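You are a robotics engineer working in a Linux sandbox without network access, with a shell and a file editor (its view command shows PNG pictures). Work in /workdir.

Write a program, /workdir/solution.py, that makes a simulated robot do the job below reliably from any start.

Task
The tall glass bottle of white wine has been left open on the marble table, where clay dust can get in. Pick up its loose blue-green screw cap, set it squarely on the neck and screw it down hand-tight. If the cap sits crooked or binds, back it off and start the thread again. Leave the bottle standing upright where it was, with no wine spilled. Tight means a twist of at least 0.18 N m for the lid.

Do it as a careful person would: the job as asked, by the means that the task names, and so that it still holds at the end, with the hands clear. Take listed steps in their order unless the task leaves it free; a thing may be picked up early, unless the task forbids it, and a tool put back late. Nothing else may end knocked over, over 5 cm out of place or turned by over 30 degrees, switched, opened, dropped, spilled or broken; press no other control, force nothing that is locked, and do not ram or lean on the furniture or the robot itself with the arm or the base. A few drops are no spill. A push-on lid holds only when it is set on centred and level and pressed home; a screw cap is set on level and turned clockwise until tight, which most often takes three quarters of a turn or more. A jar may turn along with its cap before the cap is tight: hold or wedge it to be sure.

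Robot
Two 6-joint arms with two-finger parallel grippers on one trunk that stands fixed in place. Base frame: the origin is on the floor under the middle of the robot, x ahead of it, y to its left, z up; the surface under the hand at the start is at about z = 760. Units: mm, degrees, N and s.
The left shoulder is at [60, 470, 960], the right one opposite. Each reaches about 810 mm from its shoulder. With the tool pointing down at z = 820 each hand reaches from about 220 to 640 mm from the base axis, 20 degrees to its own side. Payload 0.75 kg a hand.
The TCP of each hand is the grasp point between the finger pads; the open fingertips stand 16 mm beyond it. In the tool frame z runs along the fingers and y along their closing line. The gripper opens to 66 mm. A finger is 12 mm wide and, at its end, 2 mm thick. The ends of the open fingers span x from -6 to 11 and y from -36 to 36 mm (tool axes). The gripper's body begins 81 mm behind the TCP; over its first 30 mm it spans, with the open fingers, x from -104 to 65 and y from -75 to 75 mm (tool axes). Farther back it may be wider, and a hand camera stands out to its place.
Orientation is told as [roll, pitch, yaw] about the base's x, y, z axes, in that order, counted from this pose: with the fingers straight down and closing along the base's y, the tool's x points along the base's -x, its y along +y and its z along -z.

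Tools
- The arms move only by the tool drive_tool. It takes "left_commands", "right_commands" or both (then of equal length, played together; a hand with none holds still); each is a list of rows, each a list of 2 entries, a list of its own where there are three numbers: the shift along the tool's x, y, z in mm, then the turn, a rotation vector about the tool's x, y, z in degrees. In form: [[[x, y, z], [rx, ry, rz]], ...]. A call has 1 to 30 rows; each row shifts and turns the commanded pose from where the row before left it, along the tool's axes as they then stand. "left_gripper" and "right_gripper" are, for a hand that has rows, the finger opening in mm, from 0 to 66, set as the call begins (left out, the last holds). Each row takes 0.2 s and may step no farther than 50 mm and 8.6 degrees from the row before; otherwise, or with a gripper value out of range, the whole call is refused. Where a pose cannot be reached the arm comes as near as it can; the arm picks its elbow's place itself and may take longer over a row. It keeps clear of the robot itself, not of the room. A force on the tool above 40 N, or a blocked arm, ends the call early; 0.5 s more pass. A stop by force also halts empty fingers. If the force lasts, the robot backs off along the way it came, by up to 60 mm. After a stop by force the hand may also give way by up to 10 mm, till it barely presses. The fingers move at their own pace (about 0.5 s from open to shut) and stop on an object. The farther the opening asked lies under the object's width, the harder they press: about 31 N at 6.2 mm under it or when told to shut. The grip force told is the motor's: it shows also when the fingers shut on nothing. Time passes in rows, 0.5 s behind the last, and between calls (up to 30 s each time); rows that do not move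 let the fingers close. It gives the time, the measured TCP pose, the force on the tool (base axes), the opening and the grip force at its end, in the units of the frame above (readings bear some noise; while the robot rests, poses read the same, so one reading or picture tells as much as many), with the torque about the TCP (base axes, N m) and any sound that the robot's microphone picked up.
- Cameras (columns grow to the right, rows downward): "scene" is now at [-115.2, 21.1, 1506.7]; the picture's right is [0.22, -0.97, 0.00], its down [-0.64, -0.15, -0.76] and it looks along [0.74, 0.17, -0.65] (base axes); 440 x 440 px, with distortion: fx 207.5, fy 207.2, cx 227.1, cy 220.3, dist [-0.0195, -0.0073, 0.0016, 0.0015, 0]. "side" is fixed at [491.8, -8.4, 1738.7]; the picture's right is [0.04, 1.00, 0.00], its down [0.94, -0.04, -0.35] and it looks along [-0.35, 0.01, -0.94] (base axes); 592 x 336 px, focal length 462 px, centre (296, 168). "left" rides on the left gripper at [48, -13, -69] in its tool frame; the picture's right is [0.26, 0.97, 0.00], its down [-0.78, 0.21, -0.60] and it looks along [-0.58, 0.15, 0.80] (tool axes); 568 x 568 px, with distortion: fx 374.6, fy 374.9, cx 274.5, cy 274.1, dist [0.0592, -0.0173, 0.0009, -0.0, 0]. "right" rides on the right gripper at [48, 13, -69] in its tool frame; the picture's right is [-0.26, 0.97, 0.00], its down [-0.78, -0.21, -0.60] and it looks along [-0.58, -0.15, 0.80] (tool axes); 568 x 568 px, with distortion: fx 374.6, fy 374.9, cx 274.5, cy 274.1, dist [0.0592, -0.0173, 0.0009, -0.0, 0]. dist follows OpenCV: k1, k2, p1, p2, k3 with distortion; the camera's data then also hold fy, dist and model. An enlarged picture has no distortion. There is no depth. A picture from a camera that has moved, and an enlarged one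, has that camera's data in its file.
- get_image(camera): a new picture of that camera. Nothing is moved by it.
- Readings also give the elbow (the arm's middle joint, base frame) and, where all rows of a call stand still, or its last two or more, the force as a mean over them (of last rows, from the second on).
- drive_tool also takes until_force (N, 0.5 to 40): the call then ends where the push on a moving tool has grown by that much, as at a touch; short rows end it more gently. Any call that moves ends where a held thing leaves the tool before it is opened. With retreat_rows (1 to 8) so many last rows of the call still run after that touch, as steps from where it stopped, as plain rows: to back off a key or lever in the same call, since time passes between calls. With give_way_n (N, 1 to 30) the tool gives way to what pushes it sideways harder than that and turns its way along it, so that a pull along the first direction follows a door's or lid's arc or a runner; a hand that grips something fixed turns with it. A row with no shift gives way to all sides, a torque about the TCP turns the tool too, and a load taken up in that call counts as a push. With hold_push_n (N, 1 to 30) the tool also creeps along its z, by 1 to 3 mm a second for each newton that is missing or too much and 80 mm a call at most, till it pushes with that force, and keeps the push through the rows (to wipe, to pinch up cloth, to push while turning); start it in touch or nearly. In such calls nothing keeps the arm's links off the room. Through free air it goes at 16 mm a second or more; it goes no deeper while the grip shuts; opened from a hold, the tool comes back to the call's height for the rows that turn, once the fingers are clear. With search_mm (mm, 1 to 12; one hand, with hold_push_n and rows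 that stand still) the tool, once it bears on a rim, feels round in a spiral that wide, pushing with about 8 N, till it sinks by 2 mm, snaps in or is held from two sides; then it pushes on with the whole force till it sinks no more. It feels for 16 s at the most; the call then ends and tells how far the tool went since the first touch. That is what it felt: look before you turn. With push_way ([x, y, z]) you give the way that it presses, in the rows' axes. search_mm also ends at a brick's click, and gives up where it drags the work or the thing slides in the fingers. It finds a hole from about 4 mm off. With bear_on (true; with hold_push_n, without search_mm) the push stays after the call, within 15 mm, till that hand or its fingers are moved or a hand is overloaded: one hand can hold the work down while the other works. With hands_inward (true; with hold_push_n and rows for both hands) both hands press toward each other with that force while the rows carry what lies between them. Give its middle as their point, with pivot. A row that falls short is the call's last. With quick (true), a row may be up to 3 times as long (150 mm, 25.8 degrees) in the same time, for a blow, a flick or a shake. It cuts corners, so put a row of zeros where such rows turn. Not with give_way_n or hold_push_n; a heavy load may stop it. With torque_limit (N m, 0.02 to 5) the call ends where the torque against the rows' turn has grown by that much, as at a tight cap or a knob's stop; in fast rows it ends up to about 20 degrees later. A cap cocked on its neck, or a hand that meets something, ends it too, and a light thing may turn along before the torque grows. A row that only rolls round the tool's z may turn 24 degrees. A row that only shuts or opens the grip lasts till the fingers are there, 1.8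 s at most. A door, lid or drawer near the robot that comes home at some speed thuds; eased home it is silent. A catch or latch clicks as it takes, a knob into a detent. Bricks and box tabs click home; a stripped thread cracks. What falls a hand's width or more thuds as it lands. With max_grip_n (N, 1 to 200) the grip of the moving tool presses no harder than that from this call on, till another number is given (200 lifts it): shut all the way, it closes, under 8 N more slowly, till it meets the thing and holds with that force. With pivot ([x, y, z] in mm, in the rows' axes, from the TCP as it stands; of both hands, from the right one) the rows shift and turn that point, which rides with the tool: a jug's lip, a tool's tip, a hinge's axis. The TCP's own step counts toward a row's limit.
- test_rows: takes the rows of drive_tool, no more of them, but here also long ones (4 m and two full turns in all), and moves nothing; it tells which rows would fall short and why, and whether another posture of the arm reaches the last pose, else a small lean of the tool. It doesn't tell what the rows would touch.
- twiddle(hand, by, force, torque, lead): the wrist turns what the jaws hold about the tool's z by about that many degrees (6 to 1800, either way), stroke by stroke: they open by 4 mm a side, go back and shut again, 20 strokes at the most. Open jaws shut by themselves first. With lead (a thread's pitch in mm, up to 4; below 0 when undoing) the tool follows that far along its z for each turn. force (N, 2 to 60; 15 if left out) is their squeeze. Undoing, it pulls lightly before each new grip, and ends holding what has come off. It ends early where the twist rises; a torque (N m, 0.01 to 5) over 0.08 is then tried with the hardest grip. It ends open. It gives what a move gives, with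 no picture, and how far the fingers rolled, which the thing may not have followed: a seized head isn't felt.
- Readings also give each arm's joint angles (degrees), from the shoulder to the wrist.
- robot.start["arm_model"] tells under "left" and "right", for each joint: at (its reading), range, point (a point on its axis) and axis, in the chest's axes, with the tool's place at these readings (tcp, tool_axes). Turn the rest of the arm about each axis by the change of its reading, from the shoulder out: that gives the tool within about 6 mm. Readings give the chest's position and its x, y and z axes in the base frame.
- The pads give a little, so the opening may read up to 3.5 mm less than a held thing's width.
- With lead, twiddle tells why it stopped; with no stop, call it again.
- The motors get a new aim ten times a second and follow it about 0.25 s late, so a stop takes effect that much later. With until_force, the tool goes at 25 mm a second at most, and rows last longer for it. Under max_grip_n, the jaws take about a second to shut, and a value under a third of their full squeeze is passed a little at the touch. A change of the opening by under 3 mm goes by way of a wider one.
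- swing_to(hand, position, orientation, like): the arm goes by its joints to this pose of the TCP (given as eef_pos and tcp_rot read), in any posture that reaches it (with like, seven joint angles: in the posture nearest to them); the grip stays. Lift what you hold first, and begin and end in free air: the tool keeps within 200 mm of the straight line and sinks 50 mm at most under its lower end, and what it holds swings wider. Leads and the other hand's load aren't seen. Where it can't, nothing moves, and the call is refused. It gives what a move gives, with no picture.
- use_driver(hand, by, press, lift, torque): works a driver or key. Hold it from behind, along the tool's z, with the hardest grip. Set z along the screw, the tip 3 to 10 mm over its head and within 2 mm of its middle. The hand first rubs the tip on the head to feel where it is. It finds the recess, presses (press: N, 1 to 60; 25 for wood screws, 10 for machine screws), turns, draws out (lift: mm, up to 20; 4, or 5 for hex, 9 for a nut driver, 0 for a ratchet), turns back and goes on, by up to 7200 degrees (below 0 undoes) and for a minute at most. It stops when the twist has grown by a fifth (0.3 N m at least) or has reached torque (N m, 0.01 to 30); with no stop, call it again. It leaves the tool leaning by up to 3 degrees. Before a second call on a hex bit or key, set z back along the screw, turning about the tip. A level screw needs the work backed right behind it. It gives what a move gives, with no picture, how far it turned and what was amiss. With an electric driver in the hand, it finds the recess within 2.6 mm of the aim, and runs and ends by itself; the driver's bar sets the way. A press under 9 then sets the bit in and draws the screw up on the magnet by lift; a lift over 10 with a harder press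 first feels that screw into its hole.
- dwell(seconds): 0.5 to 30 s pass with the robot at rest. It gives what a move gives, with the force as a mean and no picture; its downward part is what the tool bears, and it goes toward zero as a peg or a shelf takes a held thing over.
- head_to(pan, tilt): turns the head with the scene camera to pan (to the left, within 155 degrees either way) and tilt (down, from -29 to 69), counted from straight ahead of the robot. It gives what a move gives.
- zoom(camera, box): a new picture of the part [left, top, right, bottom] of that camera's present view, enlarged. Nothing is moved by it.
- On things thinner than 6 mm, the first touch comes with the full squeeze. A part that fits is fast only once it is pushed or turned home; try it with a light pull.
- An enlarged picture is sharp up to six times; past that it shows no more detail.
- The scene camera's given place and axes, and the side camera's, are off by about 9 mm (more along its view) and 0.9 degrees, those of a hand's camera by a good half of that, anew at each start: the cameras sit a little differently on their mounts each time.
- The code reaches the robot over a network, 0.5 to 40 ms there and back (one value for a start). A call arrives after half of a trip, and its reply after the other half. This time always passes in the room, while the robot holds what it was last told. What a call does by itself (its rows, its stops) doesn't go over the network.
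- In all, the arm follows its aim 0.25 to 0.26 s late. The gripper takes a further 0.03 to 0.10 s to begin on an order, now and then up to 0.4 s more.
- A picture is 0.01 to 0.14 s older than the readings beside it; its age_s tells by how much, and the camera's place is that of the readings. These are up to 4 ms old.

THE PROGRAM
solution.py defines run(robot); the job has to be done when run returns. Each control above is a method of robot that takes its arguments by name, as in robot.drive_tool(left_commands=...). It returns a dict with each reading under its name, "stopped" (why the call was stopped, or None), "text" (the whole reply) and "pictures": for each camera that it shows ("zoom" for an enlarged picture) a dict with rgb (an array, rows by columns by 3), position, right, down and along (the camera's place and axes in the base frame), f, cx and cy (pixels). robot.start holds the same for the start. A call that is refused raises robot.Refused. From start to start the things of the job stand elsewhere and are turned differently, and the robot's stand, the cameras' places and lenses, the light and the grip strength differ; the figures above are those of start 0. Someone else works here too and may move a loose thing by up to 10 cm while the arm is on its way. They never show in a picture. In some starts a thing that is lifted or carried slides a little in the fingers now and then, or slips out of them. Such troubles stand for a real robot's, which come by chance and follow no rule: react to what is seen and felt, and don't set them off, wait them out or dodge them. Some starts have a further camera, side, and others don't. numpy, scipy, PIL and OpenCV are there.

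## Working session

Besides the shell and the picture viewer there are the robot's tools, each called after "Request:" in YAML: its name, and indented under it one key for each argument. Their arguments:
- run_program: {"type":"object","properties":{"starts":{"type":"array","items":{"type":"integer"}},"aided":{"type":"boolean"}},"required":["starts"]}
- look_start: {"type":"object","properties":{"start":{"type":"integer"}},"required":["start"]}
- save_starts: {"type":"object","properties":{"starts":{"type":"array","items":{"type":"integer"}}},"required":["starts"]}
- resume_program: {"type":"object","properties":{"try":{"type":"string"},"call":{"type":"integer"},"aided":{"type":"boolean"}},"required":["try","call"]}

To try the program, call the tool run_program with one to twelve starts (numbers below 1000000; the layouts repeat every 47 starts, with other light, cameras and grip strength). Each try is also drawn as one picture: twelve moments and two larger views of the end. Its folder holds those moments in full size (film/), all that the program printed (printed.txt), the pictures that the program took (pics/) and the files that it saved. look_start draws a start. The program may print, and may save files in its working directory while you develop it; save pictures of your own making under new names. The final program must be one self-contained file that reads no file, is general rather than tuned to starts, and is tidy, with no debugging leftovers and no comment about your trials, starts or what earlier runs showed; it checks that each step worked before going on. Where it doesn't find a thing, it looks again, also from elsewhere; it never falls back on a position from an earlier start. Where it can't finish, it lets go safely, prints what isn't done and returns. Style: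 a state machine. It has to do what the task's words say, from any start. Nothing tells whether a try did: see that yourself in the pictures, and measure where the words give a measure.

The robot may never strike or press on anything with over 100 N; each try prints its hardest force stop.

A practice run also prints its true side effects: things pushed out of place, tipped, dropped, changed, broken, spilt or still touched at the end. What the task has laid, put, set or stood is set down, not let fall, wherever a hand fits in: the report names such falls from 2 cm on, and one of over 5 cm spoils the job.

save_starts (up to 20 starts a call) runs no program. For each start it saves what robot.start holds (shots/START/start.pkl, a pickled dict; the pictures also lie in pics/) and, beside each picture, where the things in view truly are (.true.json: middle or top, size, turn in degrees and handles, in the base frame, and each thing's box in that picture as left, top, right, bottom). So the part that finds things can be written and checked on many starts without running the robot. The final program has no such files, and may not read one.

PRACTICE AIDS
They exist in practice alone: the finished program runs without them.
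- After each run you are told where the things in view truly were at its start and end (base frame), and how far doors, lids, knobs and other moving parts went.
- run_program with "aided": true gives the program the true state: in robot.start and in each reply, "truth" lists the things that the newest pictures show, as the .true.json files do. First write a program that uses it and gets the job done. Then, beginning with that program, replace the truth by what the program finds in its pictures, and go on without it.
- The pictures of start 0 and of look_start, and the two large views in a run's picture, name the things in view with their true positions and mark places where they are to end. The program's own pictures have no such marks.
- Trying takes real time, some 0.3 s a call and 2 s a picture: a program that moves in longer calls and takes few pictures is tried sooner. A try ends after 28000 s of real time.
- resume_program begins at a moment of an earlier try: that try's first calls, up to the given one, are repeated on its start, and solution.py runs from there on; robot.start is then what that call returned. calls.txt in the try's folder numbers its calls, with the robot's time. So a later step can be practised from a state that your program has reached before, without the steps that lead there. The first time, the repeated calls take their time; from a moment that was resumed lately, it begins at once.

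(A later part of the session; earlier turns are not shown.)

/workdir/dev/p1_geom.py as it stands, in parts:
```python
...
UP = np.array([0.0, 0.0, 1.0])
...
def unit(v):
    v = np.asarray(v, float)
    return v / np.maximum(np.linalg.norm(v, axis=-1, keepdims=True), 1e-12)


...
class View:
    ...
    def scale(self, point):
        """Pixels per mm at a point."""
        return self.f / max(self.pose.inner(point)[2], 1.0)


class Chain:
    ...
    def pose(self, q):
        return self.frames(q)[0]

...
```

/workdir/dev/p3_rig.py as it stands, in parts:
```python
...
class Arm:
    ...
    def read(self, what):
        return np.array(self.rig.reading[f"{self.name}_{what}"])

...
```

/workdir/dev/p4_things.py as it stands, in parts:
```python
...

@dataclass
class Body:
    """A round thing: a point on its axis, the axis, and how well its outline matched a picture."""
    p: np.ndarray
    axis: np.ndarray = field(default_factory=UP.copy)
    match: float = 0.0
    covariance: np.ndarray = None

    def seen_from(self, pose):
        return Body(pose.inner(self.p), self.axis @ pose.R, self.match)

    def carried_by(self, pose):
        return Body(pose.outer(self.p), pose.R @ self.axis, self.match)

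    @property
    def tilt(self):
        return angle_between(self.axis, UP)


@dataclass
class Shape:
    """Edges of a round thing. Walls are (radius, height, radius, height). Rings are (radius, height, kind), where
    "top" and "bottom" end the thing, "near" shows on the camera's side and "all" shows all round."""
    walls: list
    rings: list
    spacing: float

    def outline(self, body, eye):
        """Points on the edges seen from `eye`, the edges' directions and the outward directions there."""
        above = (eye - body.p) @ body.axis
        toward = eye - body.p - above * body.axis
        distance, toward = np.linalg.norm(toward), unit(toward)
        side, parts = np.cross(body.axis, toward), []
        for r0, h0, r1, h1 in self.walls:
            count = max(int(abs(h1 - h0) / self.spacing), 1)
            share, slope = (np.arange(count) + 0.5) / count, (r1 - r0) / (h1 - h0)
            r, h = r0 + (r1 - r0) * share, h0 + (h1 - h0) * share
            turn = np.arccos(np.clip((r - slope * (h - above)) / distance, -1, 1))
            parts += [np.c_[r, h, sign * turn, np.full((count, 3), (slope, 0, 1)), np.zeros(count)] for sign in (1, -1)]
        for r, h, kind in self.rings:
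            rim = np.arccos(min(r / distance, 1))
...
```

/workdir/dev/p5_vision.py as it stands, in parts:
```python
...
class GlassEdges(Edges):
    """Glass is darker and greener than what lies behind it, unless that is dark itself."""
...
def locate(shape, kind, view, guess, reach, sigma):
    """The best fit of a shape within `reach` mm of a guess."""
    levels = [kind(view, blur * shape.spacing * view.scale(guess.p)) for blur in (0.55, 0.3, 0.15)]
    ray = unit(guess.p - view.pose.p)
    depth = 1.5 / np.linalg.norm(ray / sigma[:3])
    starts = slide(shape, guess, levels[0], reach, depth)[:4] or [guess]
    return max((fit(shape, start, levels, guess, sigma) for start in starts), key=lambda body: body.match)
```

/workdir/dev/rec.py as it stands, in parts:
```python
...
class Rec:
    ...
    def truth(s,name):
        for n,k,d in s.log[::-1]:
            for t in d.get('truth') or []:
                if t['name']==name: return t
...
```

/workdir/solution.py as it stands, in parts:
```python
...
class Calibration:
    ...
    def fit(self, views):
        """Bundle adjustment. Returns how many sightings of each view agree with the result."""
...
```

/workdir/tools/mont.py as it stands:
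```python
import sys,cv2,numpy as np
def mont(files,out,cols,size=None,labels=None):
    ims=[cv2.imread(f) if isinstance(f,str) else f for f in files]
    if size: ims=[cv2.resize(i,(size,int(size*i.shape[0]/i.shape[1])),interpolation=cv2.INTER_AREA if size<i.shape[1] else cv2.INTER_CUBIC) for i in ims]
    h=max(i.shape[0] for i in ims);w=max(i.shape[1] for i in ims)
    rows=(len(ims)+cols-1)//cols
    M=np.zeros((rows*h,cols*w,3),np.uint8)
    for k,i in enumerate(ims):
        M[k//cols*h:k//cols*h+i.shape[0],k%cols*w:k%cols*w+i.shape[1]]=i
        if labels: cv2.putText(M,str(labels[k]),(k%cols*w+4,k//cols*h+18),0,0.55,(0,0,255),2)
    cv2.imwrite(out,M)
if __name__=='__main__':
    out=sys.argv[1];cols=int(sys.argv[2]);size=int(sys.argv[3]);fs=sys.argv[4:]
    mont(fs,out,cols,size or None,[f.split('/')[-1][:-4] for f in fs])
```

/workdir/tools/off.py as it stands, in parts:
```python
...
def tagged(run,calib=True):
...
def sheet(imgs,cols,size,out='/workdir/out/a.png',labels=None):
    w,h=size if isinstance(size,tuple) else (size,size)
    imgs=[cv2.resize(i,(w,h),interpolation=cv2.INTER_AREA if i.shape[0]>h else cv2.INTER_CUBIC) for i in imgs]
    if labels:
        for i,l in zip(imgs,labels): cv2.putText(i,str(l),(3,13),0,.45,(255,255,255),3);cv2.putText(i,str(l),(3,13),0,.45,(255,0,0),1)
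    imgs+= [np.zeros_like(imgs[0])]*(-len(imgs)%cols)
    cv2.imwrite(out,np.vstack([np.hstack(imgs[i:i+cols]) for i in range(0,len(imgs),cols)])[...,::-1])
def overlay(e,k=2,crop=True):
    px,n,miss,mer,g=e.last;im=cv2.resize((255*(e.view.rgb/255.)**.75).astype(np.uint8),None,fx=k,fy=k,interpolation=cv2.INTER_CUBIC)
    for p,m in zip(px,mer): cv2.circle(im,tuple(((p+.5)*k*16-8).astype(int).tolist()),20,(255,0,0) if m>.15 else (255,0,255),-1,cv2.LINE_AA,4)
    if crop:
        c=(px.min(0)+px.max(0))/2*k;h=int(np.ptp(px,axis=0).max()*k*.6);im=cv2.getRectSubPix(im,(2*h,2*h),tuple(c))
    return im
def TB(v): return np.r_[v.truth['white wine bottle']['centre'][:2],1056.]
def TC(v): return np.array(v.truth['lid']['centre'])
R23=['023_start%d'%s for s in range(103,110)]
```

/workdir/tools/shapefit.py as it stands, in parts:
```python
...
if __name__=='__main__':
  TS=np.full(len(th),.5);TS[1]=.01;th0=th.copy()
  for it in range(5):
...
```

View /workdir/out/a.png

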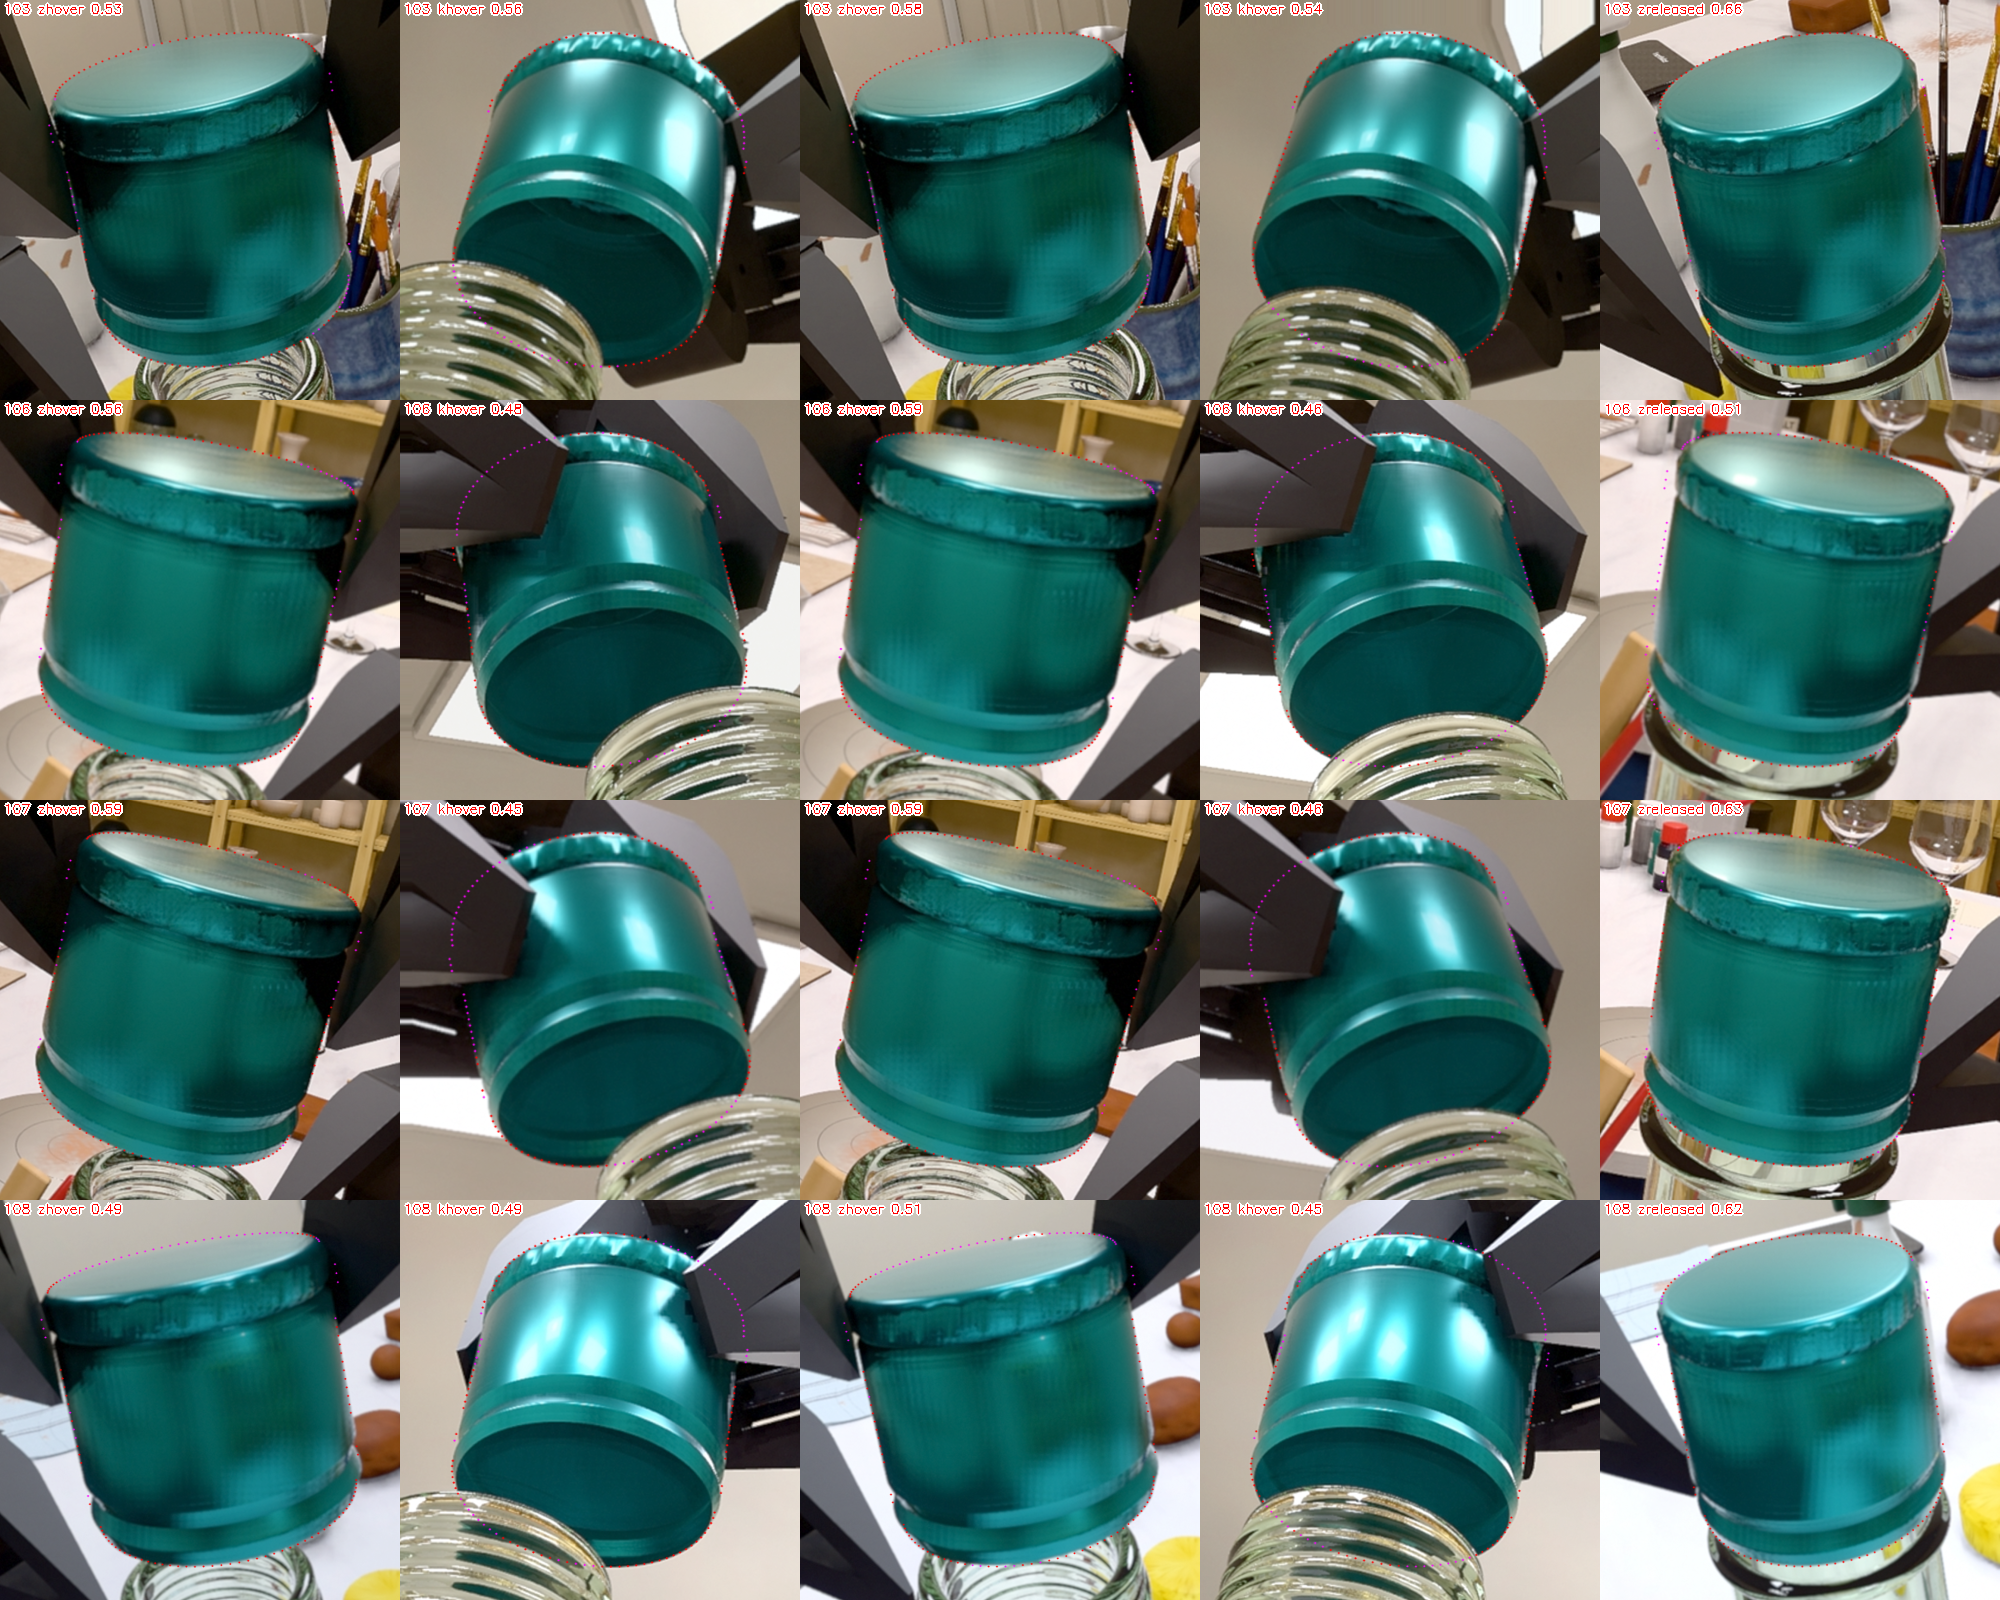

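```bash
cd /workdir && sed -i 's/TS\[1\]=.01/TS[0]=.01;th[1]=min(th[1],16.1)/' tools/shapefit.py && python3 tools/shapefit.py > /tmp/o.txt; cat /tmp/o.txt; cat > /tmp/b.py <<'E'
__name__='x';exec(open('/workdir/tools/shapefit.py').read())
d=dict(zip(names,th));ims=[]
for hb in (0,1,2,3):
  cap=Shape([(d['wall'],6,d['wall'],18),(d['knurl'],21,d['knurl'],24)],[(15.6,hb,'bottom'),(d['rt'],d['ht'],'top')],1.);sc=[];ms=[]
  for run in R23:
    L,V,c=tagged(run);out=[]
    for v in V:
        if v.tag in('prepick','near','at'):
            b=locate(cap,CapEdges,v,Body(TC(v)-12*UP),14,np.array([9,9,9,1.5]));out.append((v,b));ms.append(b.match)
            if hb==2 and v.tag!='near': ims.append(overlay(b,4)[::-1,::-1].copy())
    A=np.concatenate([(b.p-v.pose.p)-np.mean([b.p-v.pose.p for v,b in out[:3]],0) for v,b in out[:3]]);y=np.concatenate([-(v.pose.p-np.mean([v.pose.p for v,b in out[:3]],0)) for v,b in out[:3]])
    sc.append(A@y/(A@A))
  print(hb,np.round(sc,3),np.mean(ms))
sheet(ims,5,380)
E
python3 /tmp/b.py
```

```text
wall=15.59 knurl=15.99 band=15.54 rb=14.97 hb=-1.38 rt=15.18 ht=26.16 thread=14.09 smooth=13.25 n1=13.41 n2=13.37 rm=13.43 hm=-0.33 rbu=15.33 hbu=-22.89 rbd=15.26 hbd=-23.34 rbl=15.18 hbl=-1.04 rtl=15.77 htl=25.33 rml=13.36 hml=-0.47
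wall=15.59 knurl=15.93 band=15.49 rb=14.95 hb=-1.38 rt=15.17 ht=26.21 thread=14.09 smooth=13.26 n1=13.42 n2=13.38 rm=13.46 hm=-0.38 rbu=15.35 hbu=-22.89 rbd=15.26 hbd=-23.32 rbl=15.14 hbl=-1.10 rtl=15.74 htl=25.38 rml=13.35 hml=-0.47
wall=15.59 knurl=15.90 band=15.46 rb=14.95 hb=-1.36 rt=15.16 ht=26.23 thread=14.09 smooth=13.26 n1=13.42 n2=13.39 rm=13.48 hm=-0.41 rbu=15.35 hbu=-22.90 rbd=15.25 hbd=-23.32 rbl=15.11 hbl=-1.14 rtl=15.72 htl=25.41 rml=13.34 hml=-0.48
wall=15.59 knurl=15.88 band=15.44 rb=14.95 hb=-1.35 rt=15.15 ht=26.25 thread=14.09 smooth=13.26 n1=13.43 n2=13.39 rm=13.48 hm=-0.43 rbu=15.35 hbu=-22.91 rbd=15.25 hbd=-23.31 rbl=15.10 hbl=-1.16 rtl=15.71 htl=25.43 rml=13.33 hml=-0.48
wall=15.59 knurl=15.87 band=15.44 rb=14.95 hb=-1.35 rt=15.15 ht=26.26 thread=14.09 smooth=13.26 n1=13.43 n2=13.39 rm=13.49 hm=-0.44 rbu=15.36 hbu=-22.92 rbd=15.25 hbd=-23.31 rbl=15.09 hbl=-1.16 rtl=15.71 htl=25.44 rml=13.33 hml=-0.49
103 zstandby 0.53 0.59 [ 1.   0.8 -0.8] [ 3.2  5.3 -1. ] 0.3 1.0
103 zhover 0.53 0.50 [-0.1  0.2  0.2] [ 3.6  5.2 -1.7] 0.6 0.1
103 khover 0.56 0.63 [-0.1 -0.3 -0.6] [ 2.5  7.8 -3.7] 0.4 0.6
103 zhover 0.57 0.45 [ 0.   0.5 -0.6] [ 3.6  5.6 -1. ] 0.4 0.1
103 khover 0.55 0.64 [ 0.2  0.1 -0.2] [ 2.8  7.7 -3.5] 0.8 0.7
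103 zreleased 0.71 0.57 [0.3 0.  0.2] [ 3.   4.6 -1.4] 0.3 0.3
103 zdone 0.69 0.61 [-0.2 -0.   0.4] [ 3.3  4.9 -1.7] 0.1 0.3
104 zstandby 0.58 0.50 [ 0.4 -1.9  1. ] [-6.3  2.5 -0.3] 0.3 0.6
104 zhover 0.53 0.46 [ 0.4 -1.   0.1] [-6.3  0.8  0.9] 1.3 0.4
104 khover 0.48 0.58 [-0.1 -0.3 -0.2] [-4.1  5.1 -2.3] 0.6 0.4
104 zhover 0.55 0.54 [-0.4  0.5 -0.1] [-6.8 -0.5  1.8] 0.9 0.1
104 khover 0.52 0.58 [-0.7  0.2  0. ] [-4.2  5.2 -2.4] 0.2 0.1
104 zreleased 0.68 0.62 [0.2 0.3 0.1] [-6.9 -0.5  2.3] 0.3 0.5
104 zdone 0.61 0.56 [ 0.1  0.2 -0.2] [-7.4 -0.6  1.6] 0.3 0.2
105 zstandby 0.59 0.49 [ 0.4  0.4 -0.6] [-0.8 -1.6 -3.8] 0.3 0.3
105 zhover 0.63 0.30 [ 0.3 -0.4  0. ] [-0.6 -0.9 -4.5] 0.2 0.0
105 khover 0.53 0.63 [-0.3 -0.1 -0.2] [-10.3  -4.7   1.6] 0.5 0.3
105 zhover 0.64 0.33 [ 0.1 -0.4 -0.1] [-0.  -0.5 -4.4] 0.6 0.1
105 khover 0.57 0.65 [ 0.2  0.1 -0.4] [-10.3  -4.8   1.5] 0.2 0.1
105 zreleased 0.59 0.48 [ 0.2  0.4 -0.2] [-0.9 -2.  -3.8] 0.4 0.3
105 zdone 0.61 0.53 [ 0.5  0.5 -0.5] [-0.7 -1.7 -4.3] 0.4 0.3
106 zstandby 0.37 0.37 [ 0.4  0.5 -0.6] [-15.6   2.5   3.2] 0.5 0.2
106 zhover 0.58 0.54 [0.3 0.6 0. ] [-15.2  -0.8   0.5] 0.7 0.3
106 khover 0.50 0.60 [-0.5 -0.3 -0.5] [-10.4   1.9  -6.9] 0.6 0.8
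106 zhover 0.61 0.61 [ 0.  -0.2  0.3] [-15.   -0.9   1.1] 0.9 0.2
106 khover 0.48 0.56 [-0.1 -0.6  0.3] [-10.5   1.8  -6.3] 0.5 0.6
106 zreleased 0.67 0.53 [-0.1 -0.1  0.2] [-15.   -0.2   1.5] 0.3 0.8
106 zdone 0.59 0.58 [-0.2  0.3  0.1] [-13.3   0.2  -0.3] 0.3 0.1
107 zstandby 0.49 0.58 [ 0.3  0.4 -0.3] [-1.6  8.3  0.8] 1.5 0.8
107 zhover 0.61 0.57 [ 0.4 -0.  -0. ] [-1.3  8.8  1.4] 3.3 0.3
107 khover 0.46 0.56 [-0.4 -0.6  0.2] [-4.6  5.7  1.5] 2.2 0.1
107 zhover 0.60 0.37 [-0.3  0.9  0.2] [0.2 7.2 1.2] 3.3 0.2
107 khover 0.46 0.51 [-0.  -0.9  0.3] [-4.1  5.8  1.4] 2.0 0.6
107 zreleased 0.66 0.61 [-0.1 -0.3 -0.4] [-1.   9.   1.2] 0.5 0.7
107 zdone 0.61 0.57 [ 0.1 -0.1  0.4] [-1.8  8.1  1. ] 0.3 0.3
108 zstandby 0.57 0.27 [ 0.5 -0.8  0.1] [-11.2   6.4  -2.7] 0.6 0.3
108 zhover 0.49 0.39 [ 0.1 -1.5  0.6] [-12.2   7.   -3.1] 1.5 0.2
108 khover 0.51 0.60 [ 0.4  0.1 -0.3] [ 0.5  4.5 -9.2] 1.5 0.5
108 zhover 0.50 0.47 [ 0.3  0.4 -0.6] [-12.9   4.9  -1.5] 1.7 0.5
108 khover 0.47 0.61 [-0.4  0.2  0. ] [ 0.7  4.4 -9. ] 1.9 0.4
108 zreleased 0.64 0.62 [ 0.1 -0.3  0.6] [-12.9   5.2  -2.4] 0.6 0.3
108 zdone 0.60 0.57 [ 0.1 -0.4  0.1] [-13.4   5.3  -3. ] 0.2 0.5
109 zstandby 0.59 0.65 [ 0.5  1.5 -1.5] [-5.8 -4.1  3. ] 0.5 0.8
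109 zhover 0.53 0.63 [0.  0.3 0.1] [-5.3 -3.8  2.2] 1.0 0.2
109 khover 0.47 0.61 [ 0.   0.1 -0.2] [-3.3  2.8 -1.6] 0.5 0.4
109 zhover 0.59 0.58 [-0.4  0.7  0.1] [-5.3 -3.7  2.6] 2.0 0.1
109 khover 0.45 0.61 [-0.1 -0.   0. ] [-3.2  2.9 -1.5] 0.7 0.3
109 zreleased 0.67 0.59 [ 0.1  0.4 -0. ] [-6.  -4.5  3.2] 0.1 0.6
109 zdone 0.63 0.57 [ 0.3  0.6 -0.4] [-5.9 -4.   2.8] 0.0 0.4
0 [0.94 0.95 0.91 0.94 0.92 0.96 0.96] 0.5450827328120619
1 [0.95 0.95 0.94 0.94 0.94 0.97 0.96] 0.5981858566010028
2 [0.97 0.97 0.97 0.97 0.97 0.98 0.99] 0.6358498556562188
3 [0.98 0.98 0.99 0.98 0.99 0.99 0.99] 0.63998423924304
```

View /workdir/out/a.png

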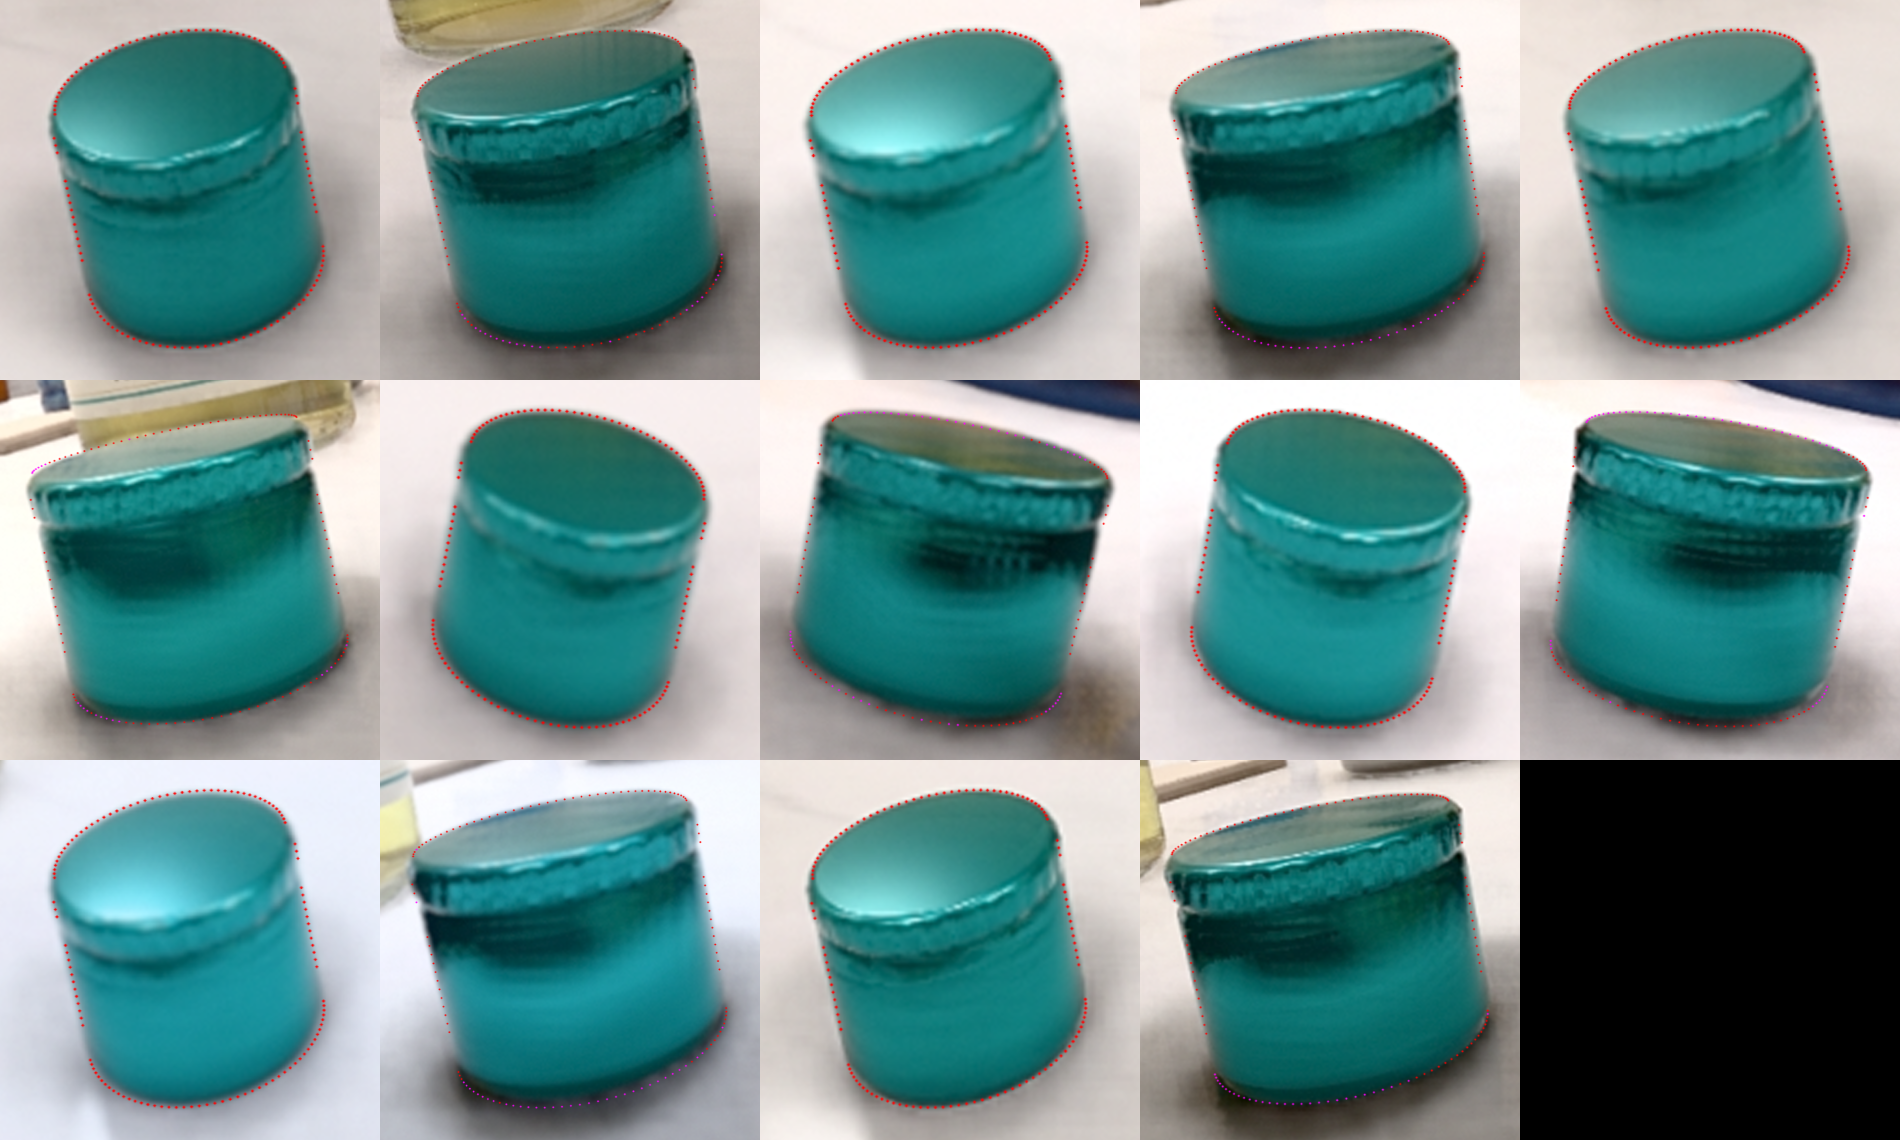

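```bash
cd /workdir && python3 - <<'E'
s=open('dev/p4_things.py').read()
a=s.index('@dataclass\nclass Shape:')
s=s[:a]+'''@dataclass
class Shape:
    """Edges of a round thing. Walls are (radius, height, radius, height). Rings are (radius, height, rounding, kind):
    "top" and "bottom" end the thing, and "near" is a ridge that shows on the camera's side."""
    walls: list
    rings: list
    spacing: float = 1.0

    def outline(self, body, eye):
        """Points on the edges seen from `eye`, the edges' directions and the outward directions there."""
        above = (eye - body.p) @ body.axis
        toward = eye - body.p - above * body.axis
        distance, toward = np.linalg.norm(toward), unit(toward)
        side, parts = np.cross(body.axis, toward), []
        for r0, h0, r1, h1 in self.walls:
            count = max(int(abs(h1 - h0) / self.spacing), 1)
            share, slope = (np.arange(count) + 0.5) / count, (r1 - r0) / (h1 - h0)
            r, h = r0 + (r1 - r0) * share, h0 + (h1 - h0) * share
            turn = np.arccos(np.clip((r - slope * (h - above)) / distance, -1, 1))
            parts += [np.c_[r, h, sign * turn, np.full((count, 3), (slope, 0, 1)), np.zeros(count)] for sign in (1, -1)]
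        for r, h, rounding, kind in self.rings:
            rim, end = np.arccos(min(r / distance, 1)), {"top": 1, "bottom": -1, "near": 0}[kind]
            first, last = (-rim - 0.4, rim + 0.4) if kind == "near" else (
                (rim, 2 * np.pi - rim) if end * (above - h) > 0 else (-rim, rim))
            count = int(np.pi * (r + rounding) / self.spacing)
            turn = first + (last - first) * (np.arange(count) + 0.5) / count
            grazing = unit(np.c_[np.full(count, abs(above - h)), end * np.abs(distance * np.cos(turn) - r)])
            parts.append(np.c_[(r, h) + rounding * grazing, turn, np.full((count, 4), (0, 1, 0, end))])
        self.group = np.concatenate([np.full(len(p), i) for i, p in enumerate(parts)])
        r, h, turn, d_radius, d_turn, d_height, end = np.concatenate(parts).T[..., None]
        radial, around = np.cos(turn) * toward + np.sin(turn) * side, np.cos(turn) * side - np.sin(turn) * toward
        return body.p + r * radial + h * body.axis, d_radius * radial + d_turn * around + d_height * body.axis, \\
            radial + end * body.axis


CAP_WALLS, CAP_TOP = [(15.6, 3.5, 15.6, 16.5), (15.9, 18.5, 15.9, 22)], (14.4, 22.3, 1.5, "top")
CAP = Shape(CAP_WALLS + [(15.45, -2, 15.45, 1)], [CAP_TOP, (14.4, -2.7, 0.9, "bottom")])
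CAP_ON_TABLE = Shape(CAP_WALLS, [CAP_TOP, (15.6, 0.2, 0, "bottom")])
COLLAR = Shape([(13.4, -46, 13.4, -30)], [(15.3, -25.5, 0, "near")])
NECK = Shape(COLLAR.walls + [(14.1, -16.5, 14.1, -4.5), (13.25, -23.5, 13.25, -19.5)], COLLAR.rings + [(13.4, -2.85, 0, "top")])
'''
open('dev/p4_things.py','w').write(s)
E
cat > tools/reltest.py <<'E'
exec(open('/workdir/tools/off.py').read())
rng=np.random.default_rng(0);ims=[];lab=[];E={}
for run in R23:
    L,V,c=tagged(run);last={}
    for v in V:
        if v.tag in('khover','zhover','zstandby','zreleased','zdone'):
            on=v.tag in('zreleased','zdone');t=time.time()
            cap=locate(CAP,CapEdges,v,Body(TC(v)-12*UP),16,np.array([9,9,9,4]))
            rel=TC(v)-12*UP-TB(v)
            if on: rel[:2]=0
            neck=locate(COLLAR if on else NECK,GlassEdges,v,Body(cap.p-rel+rng.normal(size=3)*(1 if v.tag=='zhover' or on else 3)),3 if v.tag=='zhover' or on else 10,np.array([2,2,2,.8] if v.tag=='zhover' or on else [6,6,6,.8]))
            d=cap.p-neck.p-rel;ray=unit(neck.p-v.pose.p);lat=unit(np.cross(ray,UP));R=np.array([lat,np.cross(lat,ray),ray])
            E.setdefault(v.tag,[]).append(R@d)
            print(run[-3:],'%-9s %.2f %.2f'%(v.tag,cap.match,neck.match),(R@d).round(1),np.sqrt(np.diag(R@(cap.covariance+neck.covariance)[:3,:3]@R.T)).round(2),'tilt',np.degrees([cap.axis@lat,cap.axis@np.cross(UP,lat)]).round(1),v.truth['lid']['tilt'],'%.1f'%(time.time()-t))
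            if v.tag in sys.argv: ims.append(overlay(neck)[::-1,::-1].copy());lab.append(run[-3:]+v.tag)
for k,e in E.items(): print(k,np.mean(e,0),np.std(e,0))
if ims: sheet(ims,7,280,labels=lab)
E
python3 tools/reltest.py khover zhover zstandby
```

```text
103 zstandby  0.59 0.59 [ 0.7 -0.2  2.2] [0.1  0.18 0.54] tilt [-1.  -2.4] 1 0.7
103 zhover    0.55 0.47 [ 0.1 -1.8 -0.3] [0.13 0.23 0.57] tilt [ 0.3 -1.4] 0 0.6
103 khover    0.57 0.64 [ 0.2 -0.6 -0.3] [0.1  0.23 0.68] tilt [-0.3  0.5] 0 0.4
103 zhover    0.58 0.45 [ 0.5 -1.7 -3.3] [0.12 0.19 0.54] tilt [ 0.1 -1.2] 1 0.6
103 khover    0.56 0.65 [-0.3 -0.2 -0.4] [0.1  0.22 0.7 ] tilt [-0.7  0.8] 1 0.4
103 zreleased 0.70 0.57 [ 0.2  0.2 -0.2] [0.18 0.17 0.69] tilt [-0.  -1.2] 0 0.5
103 zdone     0.68 0.61 [-0.   0.2  0.1] [0.17 0.2  0.69] tilt [ 0.  -1.8] 0 0.5
104 zstandby  0.63 0.57 [ 1.1 -1.1  2.4] [0.11 0.21 0.62] tilt [-0.7 -1.4] 1 0.6
104 zhover    0.53 0.54 [ 0.9 -1.1  1.3] [0.12 0.2  0.46] tilt [-1.1 -2.2] 1 0.6
104 khover    0.48 0.60 [ 0.3 -0.5 -0.8] [0.11 0.23 0.64] tilt [0.9 0.6] 1 0.4
104 zhover    0.54 0.55 [-0.2 -1.9  1.9] [0.11 0.17 0.45] tilt [-0.1 -2.4] 1 0.6
104 khover    0.53 0.60 [ 0.3  0.2 -0.8] [0.1  0.21 0.61] tilt [0.4 0.7] 1 0.4
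104 zreleased 0.66 0.61 [-0.3  1.3 -3.6] [0.19 0.16 0.64] tilt [ 0.2 -1.3] 0 0.5
104 zdone     0.61 0.58 [ 0.1 -1.   0.7] [0.19 0.19 0.67] tilt [ 0.1 -1.5] 0 0.5
105 zstandby  0.66 0.41 [ 0.8 -8.1 -7.5] [0.14 0.22 0.72] tilt [ 0.1 -0.7] 0 0.7
105 zhover    0.61 0.41 [ 0.6 -2.3  0.5] [0.14 0.17 0.63] tilt [ 0.  -1.1] 0 0.6
105 khover    0.53 0.63 [ 0.3 -0.2 -0.9] [0.11 0.22 0.61] tilt [-0.2  1.4] 0 0.4
105 zhover    0.62 0.38 [ 0.3 -2.8  1.4] [0.14 0.17 0.58] tilt [ 0.1 -1.8] 0 0.6
105 khover    0.58 0.65 [-0.2 -0.6 -0.6] [0.1  0.2  0.58] tilt [ 0.3 -0.5] 0 0.4
105 zreleased 0.58 0.52 [ 0.1 -0.3  0.6] [0.21 0.18 0.65] tilt [ 0.4 -0.7] 0 0.5
105 zdone     0.60 0.58 [-0.  -4.2  2.4] [0.15 0.18 0.55] tilt [ 0.3 -0.8] 0 0.6
106 zstandby  0.68 0.56 [-0.6 -1.1  1.5] [0.12 0.21 0.53] tilt [-0.7 -2. ] 1 0.6
106 zhover    0.60 0.46 [-0.5 -2.9  2. ] [0.13 0.17 0.54] tilt [-0.1 -2.2] 0 0.6
106 khover    0.48 0.61 [-0.3 -0.1 -2.1] [0.12 0.22 0.69] tilt [-0.5  2.1] 0 0.5
106 zhover    0.60 0.52 [-0.1 -1.9  1.4] [0.12 0.16 0.47] tilt [-0.1 -2.3] 1 0.6
106 khover    0.48 0.64 [ 0.1  0.6 -0.1] [0.1  0.2  0.66] tilt [-0.5 -0.6] 1 0.4
106 zreleased 0.67 0.58 [0.1 0.1 0.6] [0.17 0.17 0.6 ] tilt [-0.4 -1.7] 0 0.5
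106 zdone     0.58 0.55 [ 0.2 -0.5  0.3] [0.17 0.19 0.68] tilt [-0.3 -1.6] 0 0.5
107 zstandby  0.63 0.61 [-0.7 -3.2  2.3] [0.11 0.19 0.54] tilt [ 3.9 -1.1] 4 0.7
107 zhover    0.61 0.53 [-0.4 -2.2  1.2] [0.12 0.16 0.49] tilt [ 3.5 -2.4] 4 0.6
107 khover    0.45 0.57 [ 0.1  1.  -2.2] [0.12 0.21 0.67] tilt [-3.5  0.4] 4 0.4
107 zhover    0.60 0.53 [-1.1 -1.9  2.3] [0.12 0.17 0.45] tilt [ 3.8 -2.4] 4 0.7
107 khover    0.46 0.57 [ 0.8  0.2 -1. ] [0.12 0.2  0.65] tilt [-3.2 -0.7] 4 0.4
107 zreleased 0.63 0.62 [ 0.2 -0.7  0.8] [0.16 0.16 0.61] tilt [-0.7 -1.8] 0 0.5
107 zdone     0.60 0.59 [0.3 0.3 0.3] [0.17 0.19 0.62] tilt [-0.5 -1.5] 0 0.5
108 zstandby  0.64 0.58 [ 2.8 -0.3  1.2] [0.11 0.21 0.53] tilt [-0.2  1. ] 3 0.6
108 zhover    0.51 0.50 [ 0.8 -2.3  2.1] [0.12 0.19 0.48] tilt [-0.1  1.3] 3 0.6
108 khover    0.50 0.61 [-0.3 -0.5 -0.4] [0.11 0.21 0.62] tilt [-2.   0.3] 3 0.4
108 zhover    0.53 0.47 [ 0.2 -2.1  1.8] [0.11 0.23 0.43] tilt [-1.1  2.4] 4 0.5
108 khover    0.48 0.62 [ 0.2 -0.1  0.4] [0.11 0.19 0.62] tilt [-2.7 -2.6] 4 0.4
108 zreleased 0.63 0.63 [ 0.1  0.5 -0.5] [0.18 0.16 0.6 ] tilt [ 0.5 -2.2] 0 0.4
108 zdone     0.61 0.54 [ 0.3 -0.6 -0.2] [0.19 0.2  0.65] tilt [ 0.3 -1.4] 0 0.4
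109 zstandby  0.66 0.67 [ 0.3 -1.1  3.2] [0.1  0.19 0.57] tilt [ 0.4 -1.4] 1 0.5
109 zhover    0.53 0.52 [ 0.1 -2.3  2.4] [0.12 0.18 0.51] tilt [ 0.4 -2.1] 1 0.5
109 khover    0.49 0.63 [-0.2 -0.2 -1.2] [0.11 0.23 0.68] tilt [0.2 2.9] 1 0.4
109 zhover    0.57 0.54 [-1.   0.2 -2.4] [0.12 0.2  0.48] tilt [ 0.7 -3.5] 2 0.6
109 khover    0.46 0.63 [-0.  0. -1.] [0.1  0.23 0.77] tilt [0.6 3.8] 2 0.4
109 zreleased 0.66 0.63 [0.  0.1 0.4] [0.17 0.16 0.63] tilt [ 0.  -1.2] 0 0.5
109 zdone     0.63 0.61 [-0.2 -0.6 -4.4] [0.19 0.18 0.67] tilt [-0.1 -1.3] 0 0.4
zstandby [ 0.63 -2.17  0.76] [1.07 2.6  3.4 ]
zhover [ 0.01 -1.92  0.88] [0.59 0.73 1.67]
khover [ 0.08 -0.07 -0.82] [0.31 0.44 0.68]
zreleased [ 0.07  0.18 -0.27] [0.17 0.58 1.44]
zdone [ 0.08 -0.94 -0.1 ] [0.16 1.4  1.94]
```

View /workdir/out/a.png

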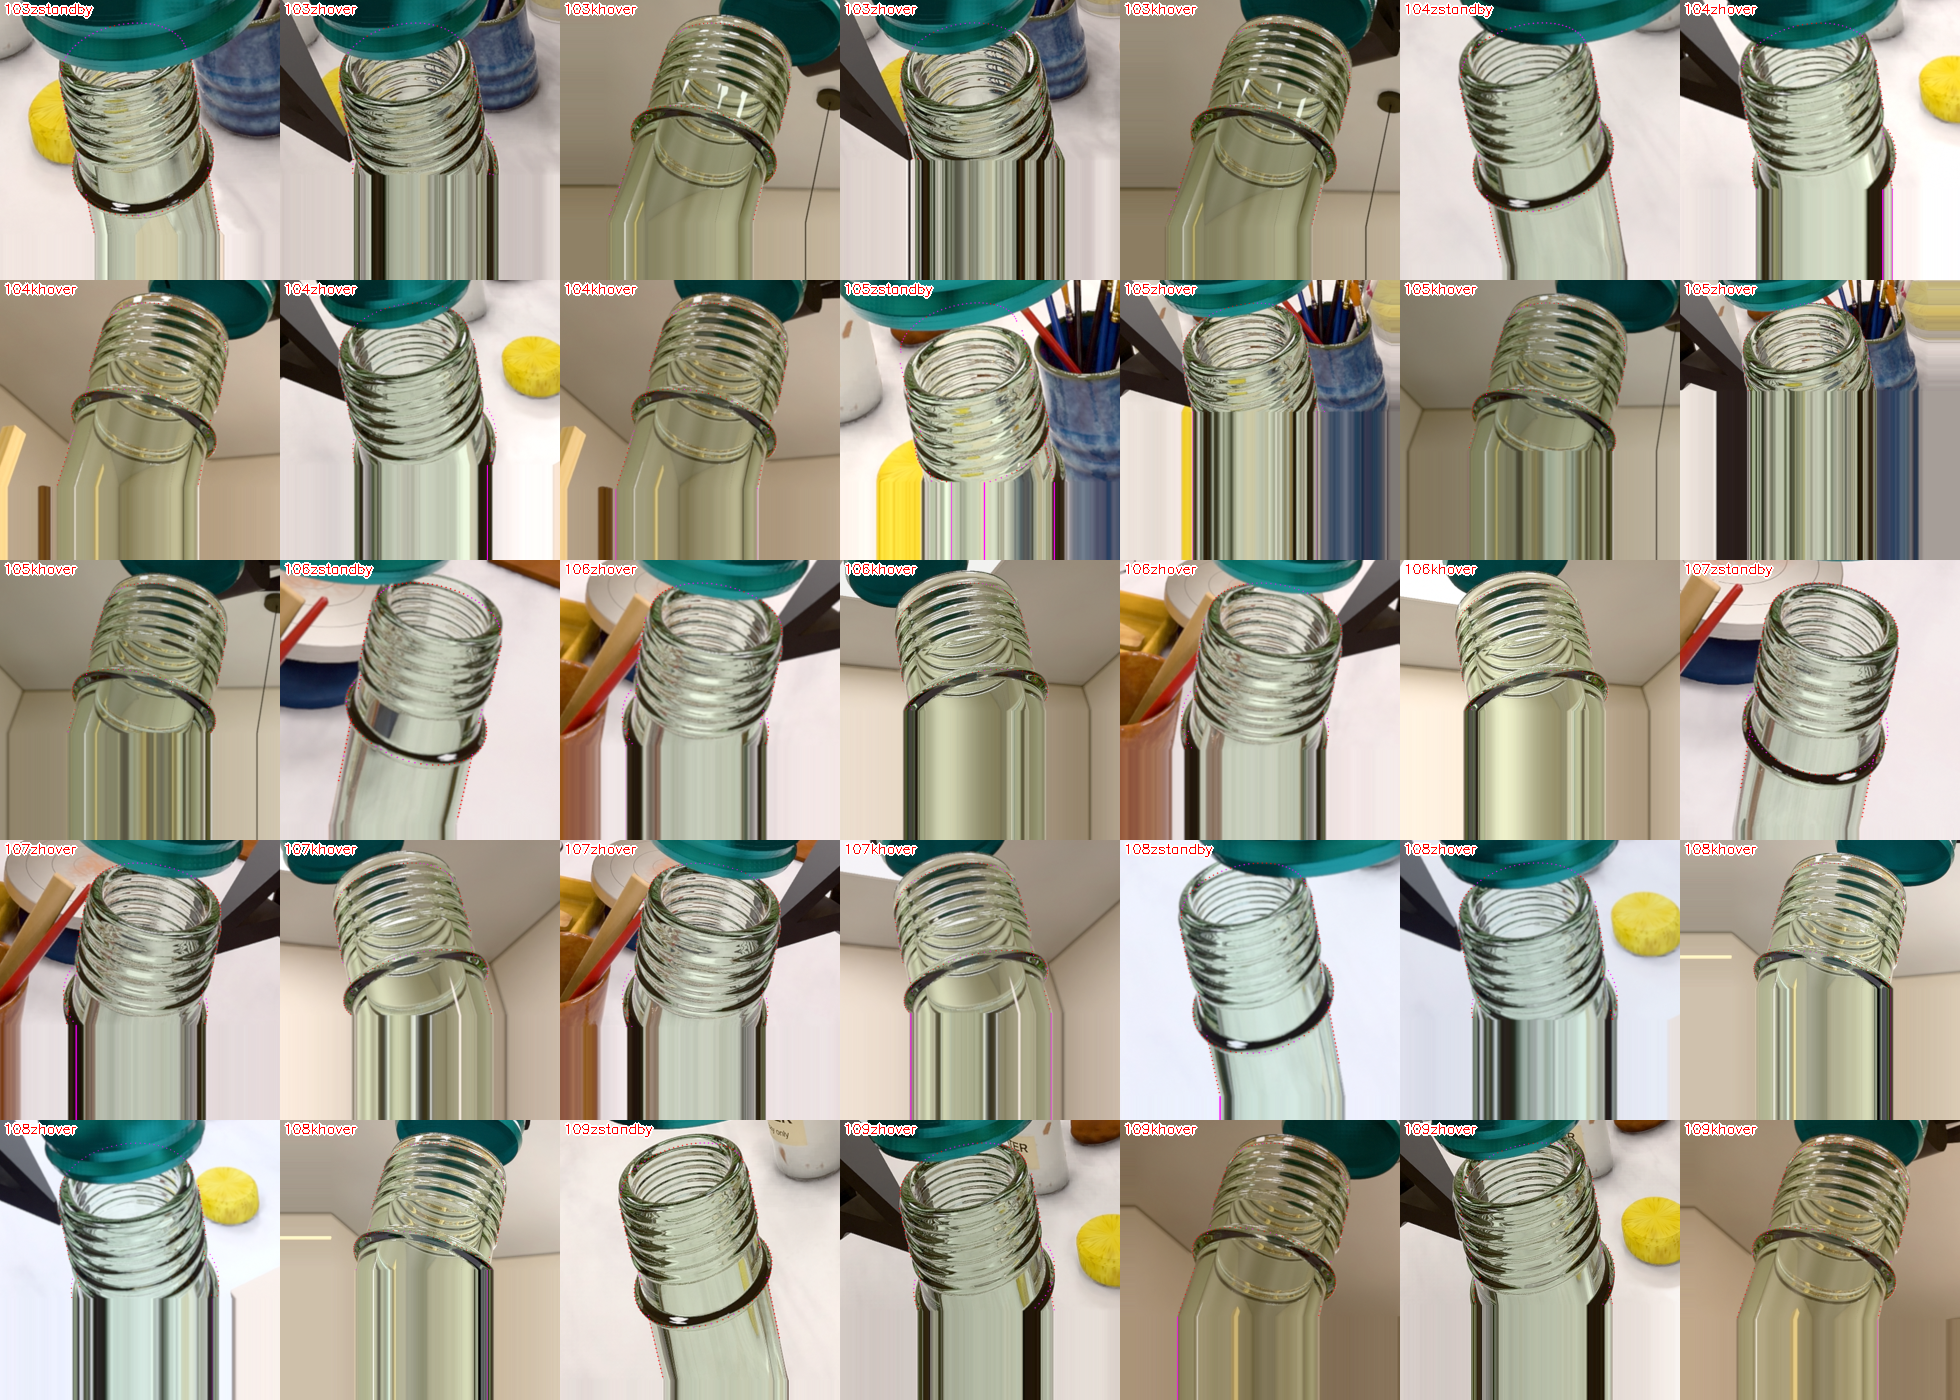

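```bash
cd /workdir && cat > /tmp/a.py <<'E'
exec(open('/workdir/tools/off.py').read())
P=np.array([(4,39.5),(115,39.5),(140,37.5),(165,32),(190,25),(215,18),(235,14),(265,13.4),(294,14)])
B=Shape([(r0,h0-296,r1,h1-296) for (h0,r0),(h1,r1) in zip(P,P[1:])],[(13.4,-2.85,0,'top'),(35,-292,4,'bottom')],3.)
ims=[];W=[];R=[]
for run in R23:
    L,V,c=tagged(run)
    for v in V:
        if v.tag=='wide': W.append(v.rgb)
        if v.tag=='bottle':
            b=fit(B,Body(TB(v)),[GlassEdges(v,k) for k in(6,4,2,1,.8)],Body(TB(v)),np.array([10,10,4,.5]));print(b.p-TB(v),b.match,b.tilt,v.scale(b.p))
            ims.append(overlay(b,2));px,n,miss,mer,g=b.last;R.append([np.median(miss[g//2==i]) for i in range(8)]+[np.median(miss[g==i]) for i in (16,17)])
print(np.array(R).round(1))
sheet(ims[:5]+W[:5]+ims[5:]+W[5:],5,400)
E
python3 /tmp/a.py
```

```text
[ 9.05  5.94 -0.25] 0.5914816319366255 0.9505494202234887 1.358793172572297
[-1.98  7.2  -2.96] 0.5499287952524025 0.35320865852433314 1.3946386361181586
[ 4.13 -3.64 -3.05] 0.624481892638037 1.0734386687901945 1.273208968250388
[-0.2   0.63 -3.36] 0.5160890760681269 1.2757382152283496 1.3521227572398828
[ 8.56  8.46 -5.87] 0.5740915549626049 0.6989866901544329 1.2899380302454175
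[ -1.59   1.89 -21.21] 0.3127566187572591 2.4210861115993434 1.6918701130585168
[ 0.67 -0.16 -2.49] 0.5523126949026838 0.10353848661314058 1.4974276946396383
[[-0.   0.6 -0.7 -1.2 -0.3 -0.4 -0.3  0.4  0.3  0.1]
 [-0.1  0.4 -1.4 -0.9 -0.2 -0.  -0.3  0.1  0.1 -0.1]
 [-0.1  0.3 -1.2 -0.9 -0.4 -0.3 -0.4  0.3  0.3  0. ]
 [-0.4  0.7 -1.  -0.8  0.1 -0.2 -0.5  0.1  0.5  0.2]
 [-0.3  0.1 -1.  -0.7  0.1 -0.2  0.   0.1  0.4 -0. ]
 [-0.4 -0.1  0.1  0.9  0.1  0.3 -0.3 -0.4 -0.4  0.1]
 [-0.6  0.1 -1.1 -1.2 -0.4 -0.1  0.1  0.3  0.1  0.1]]
```

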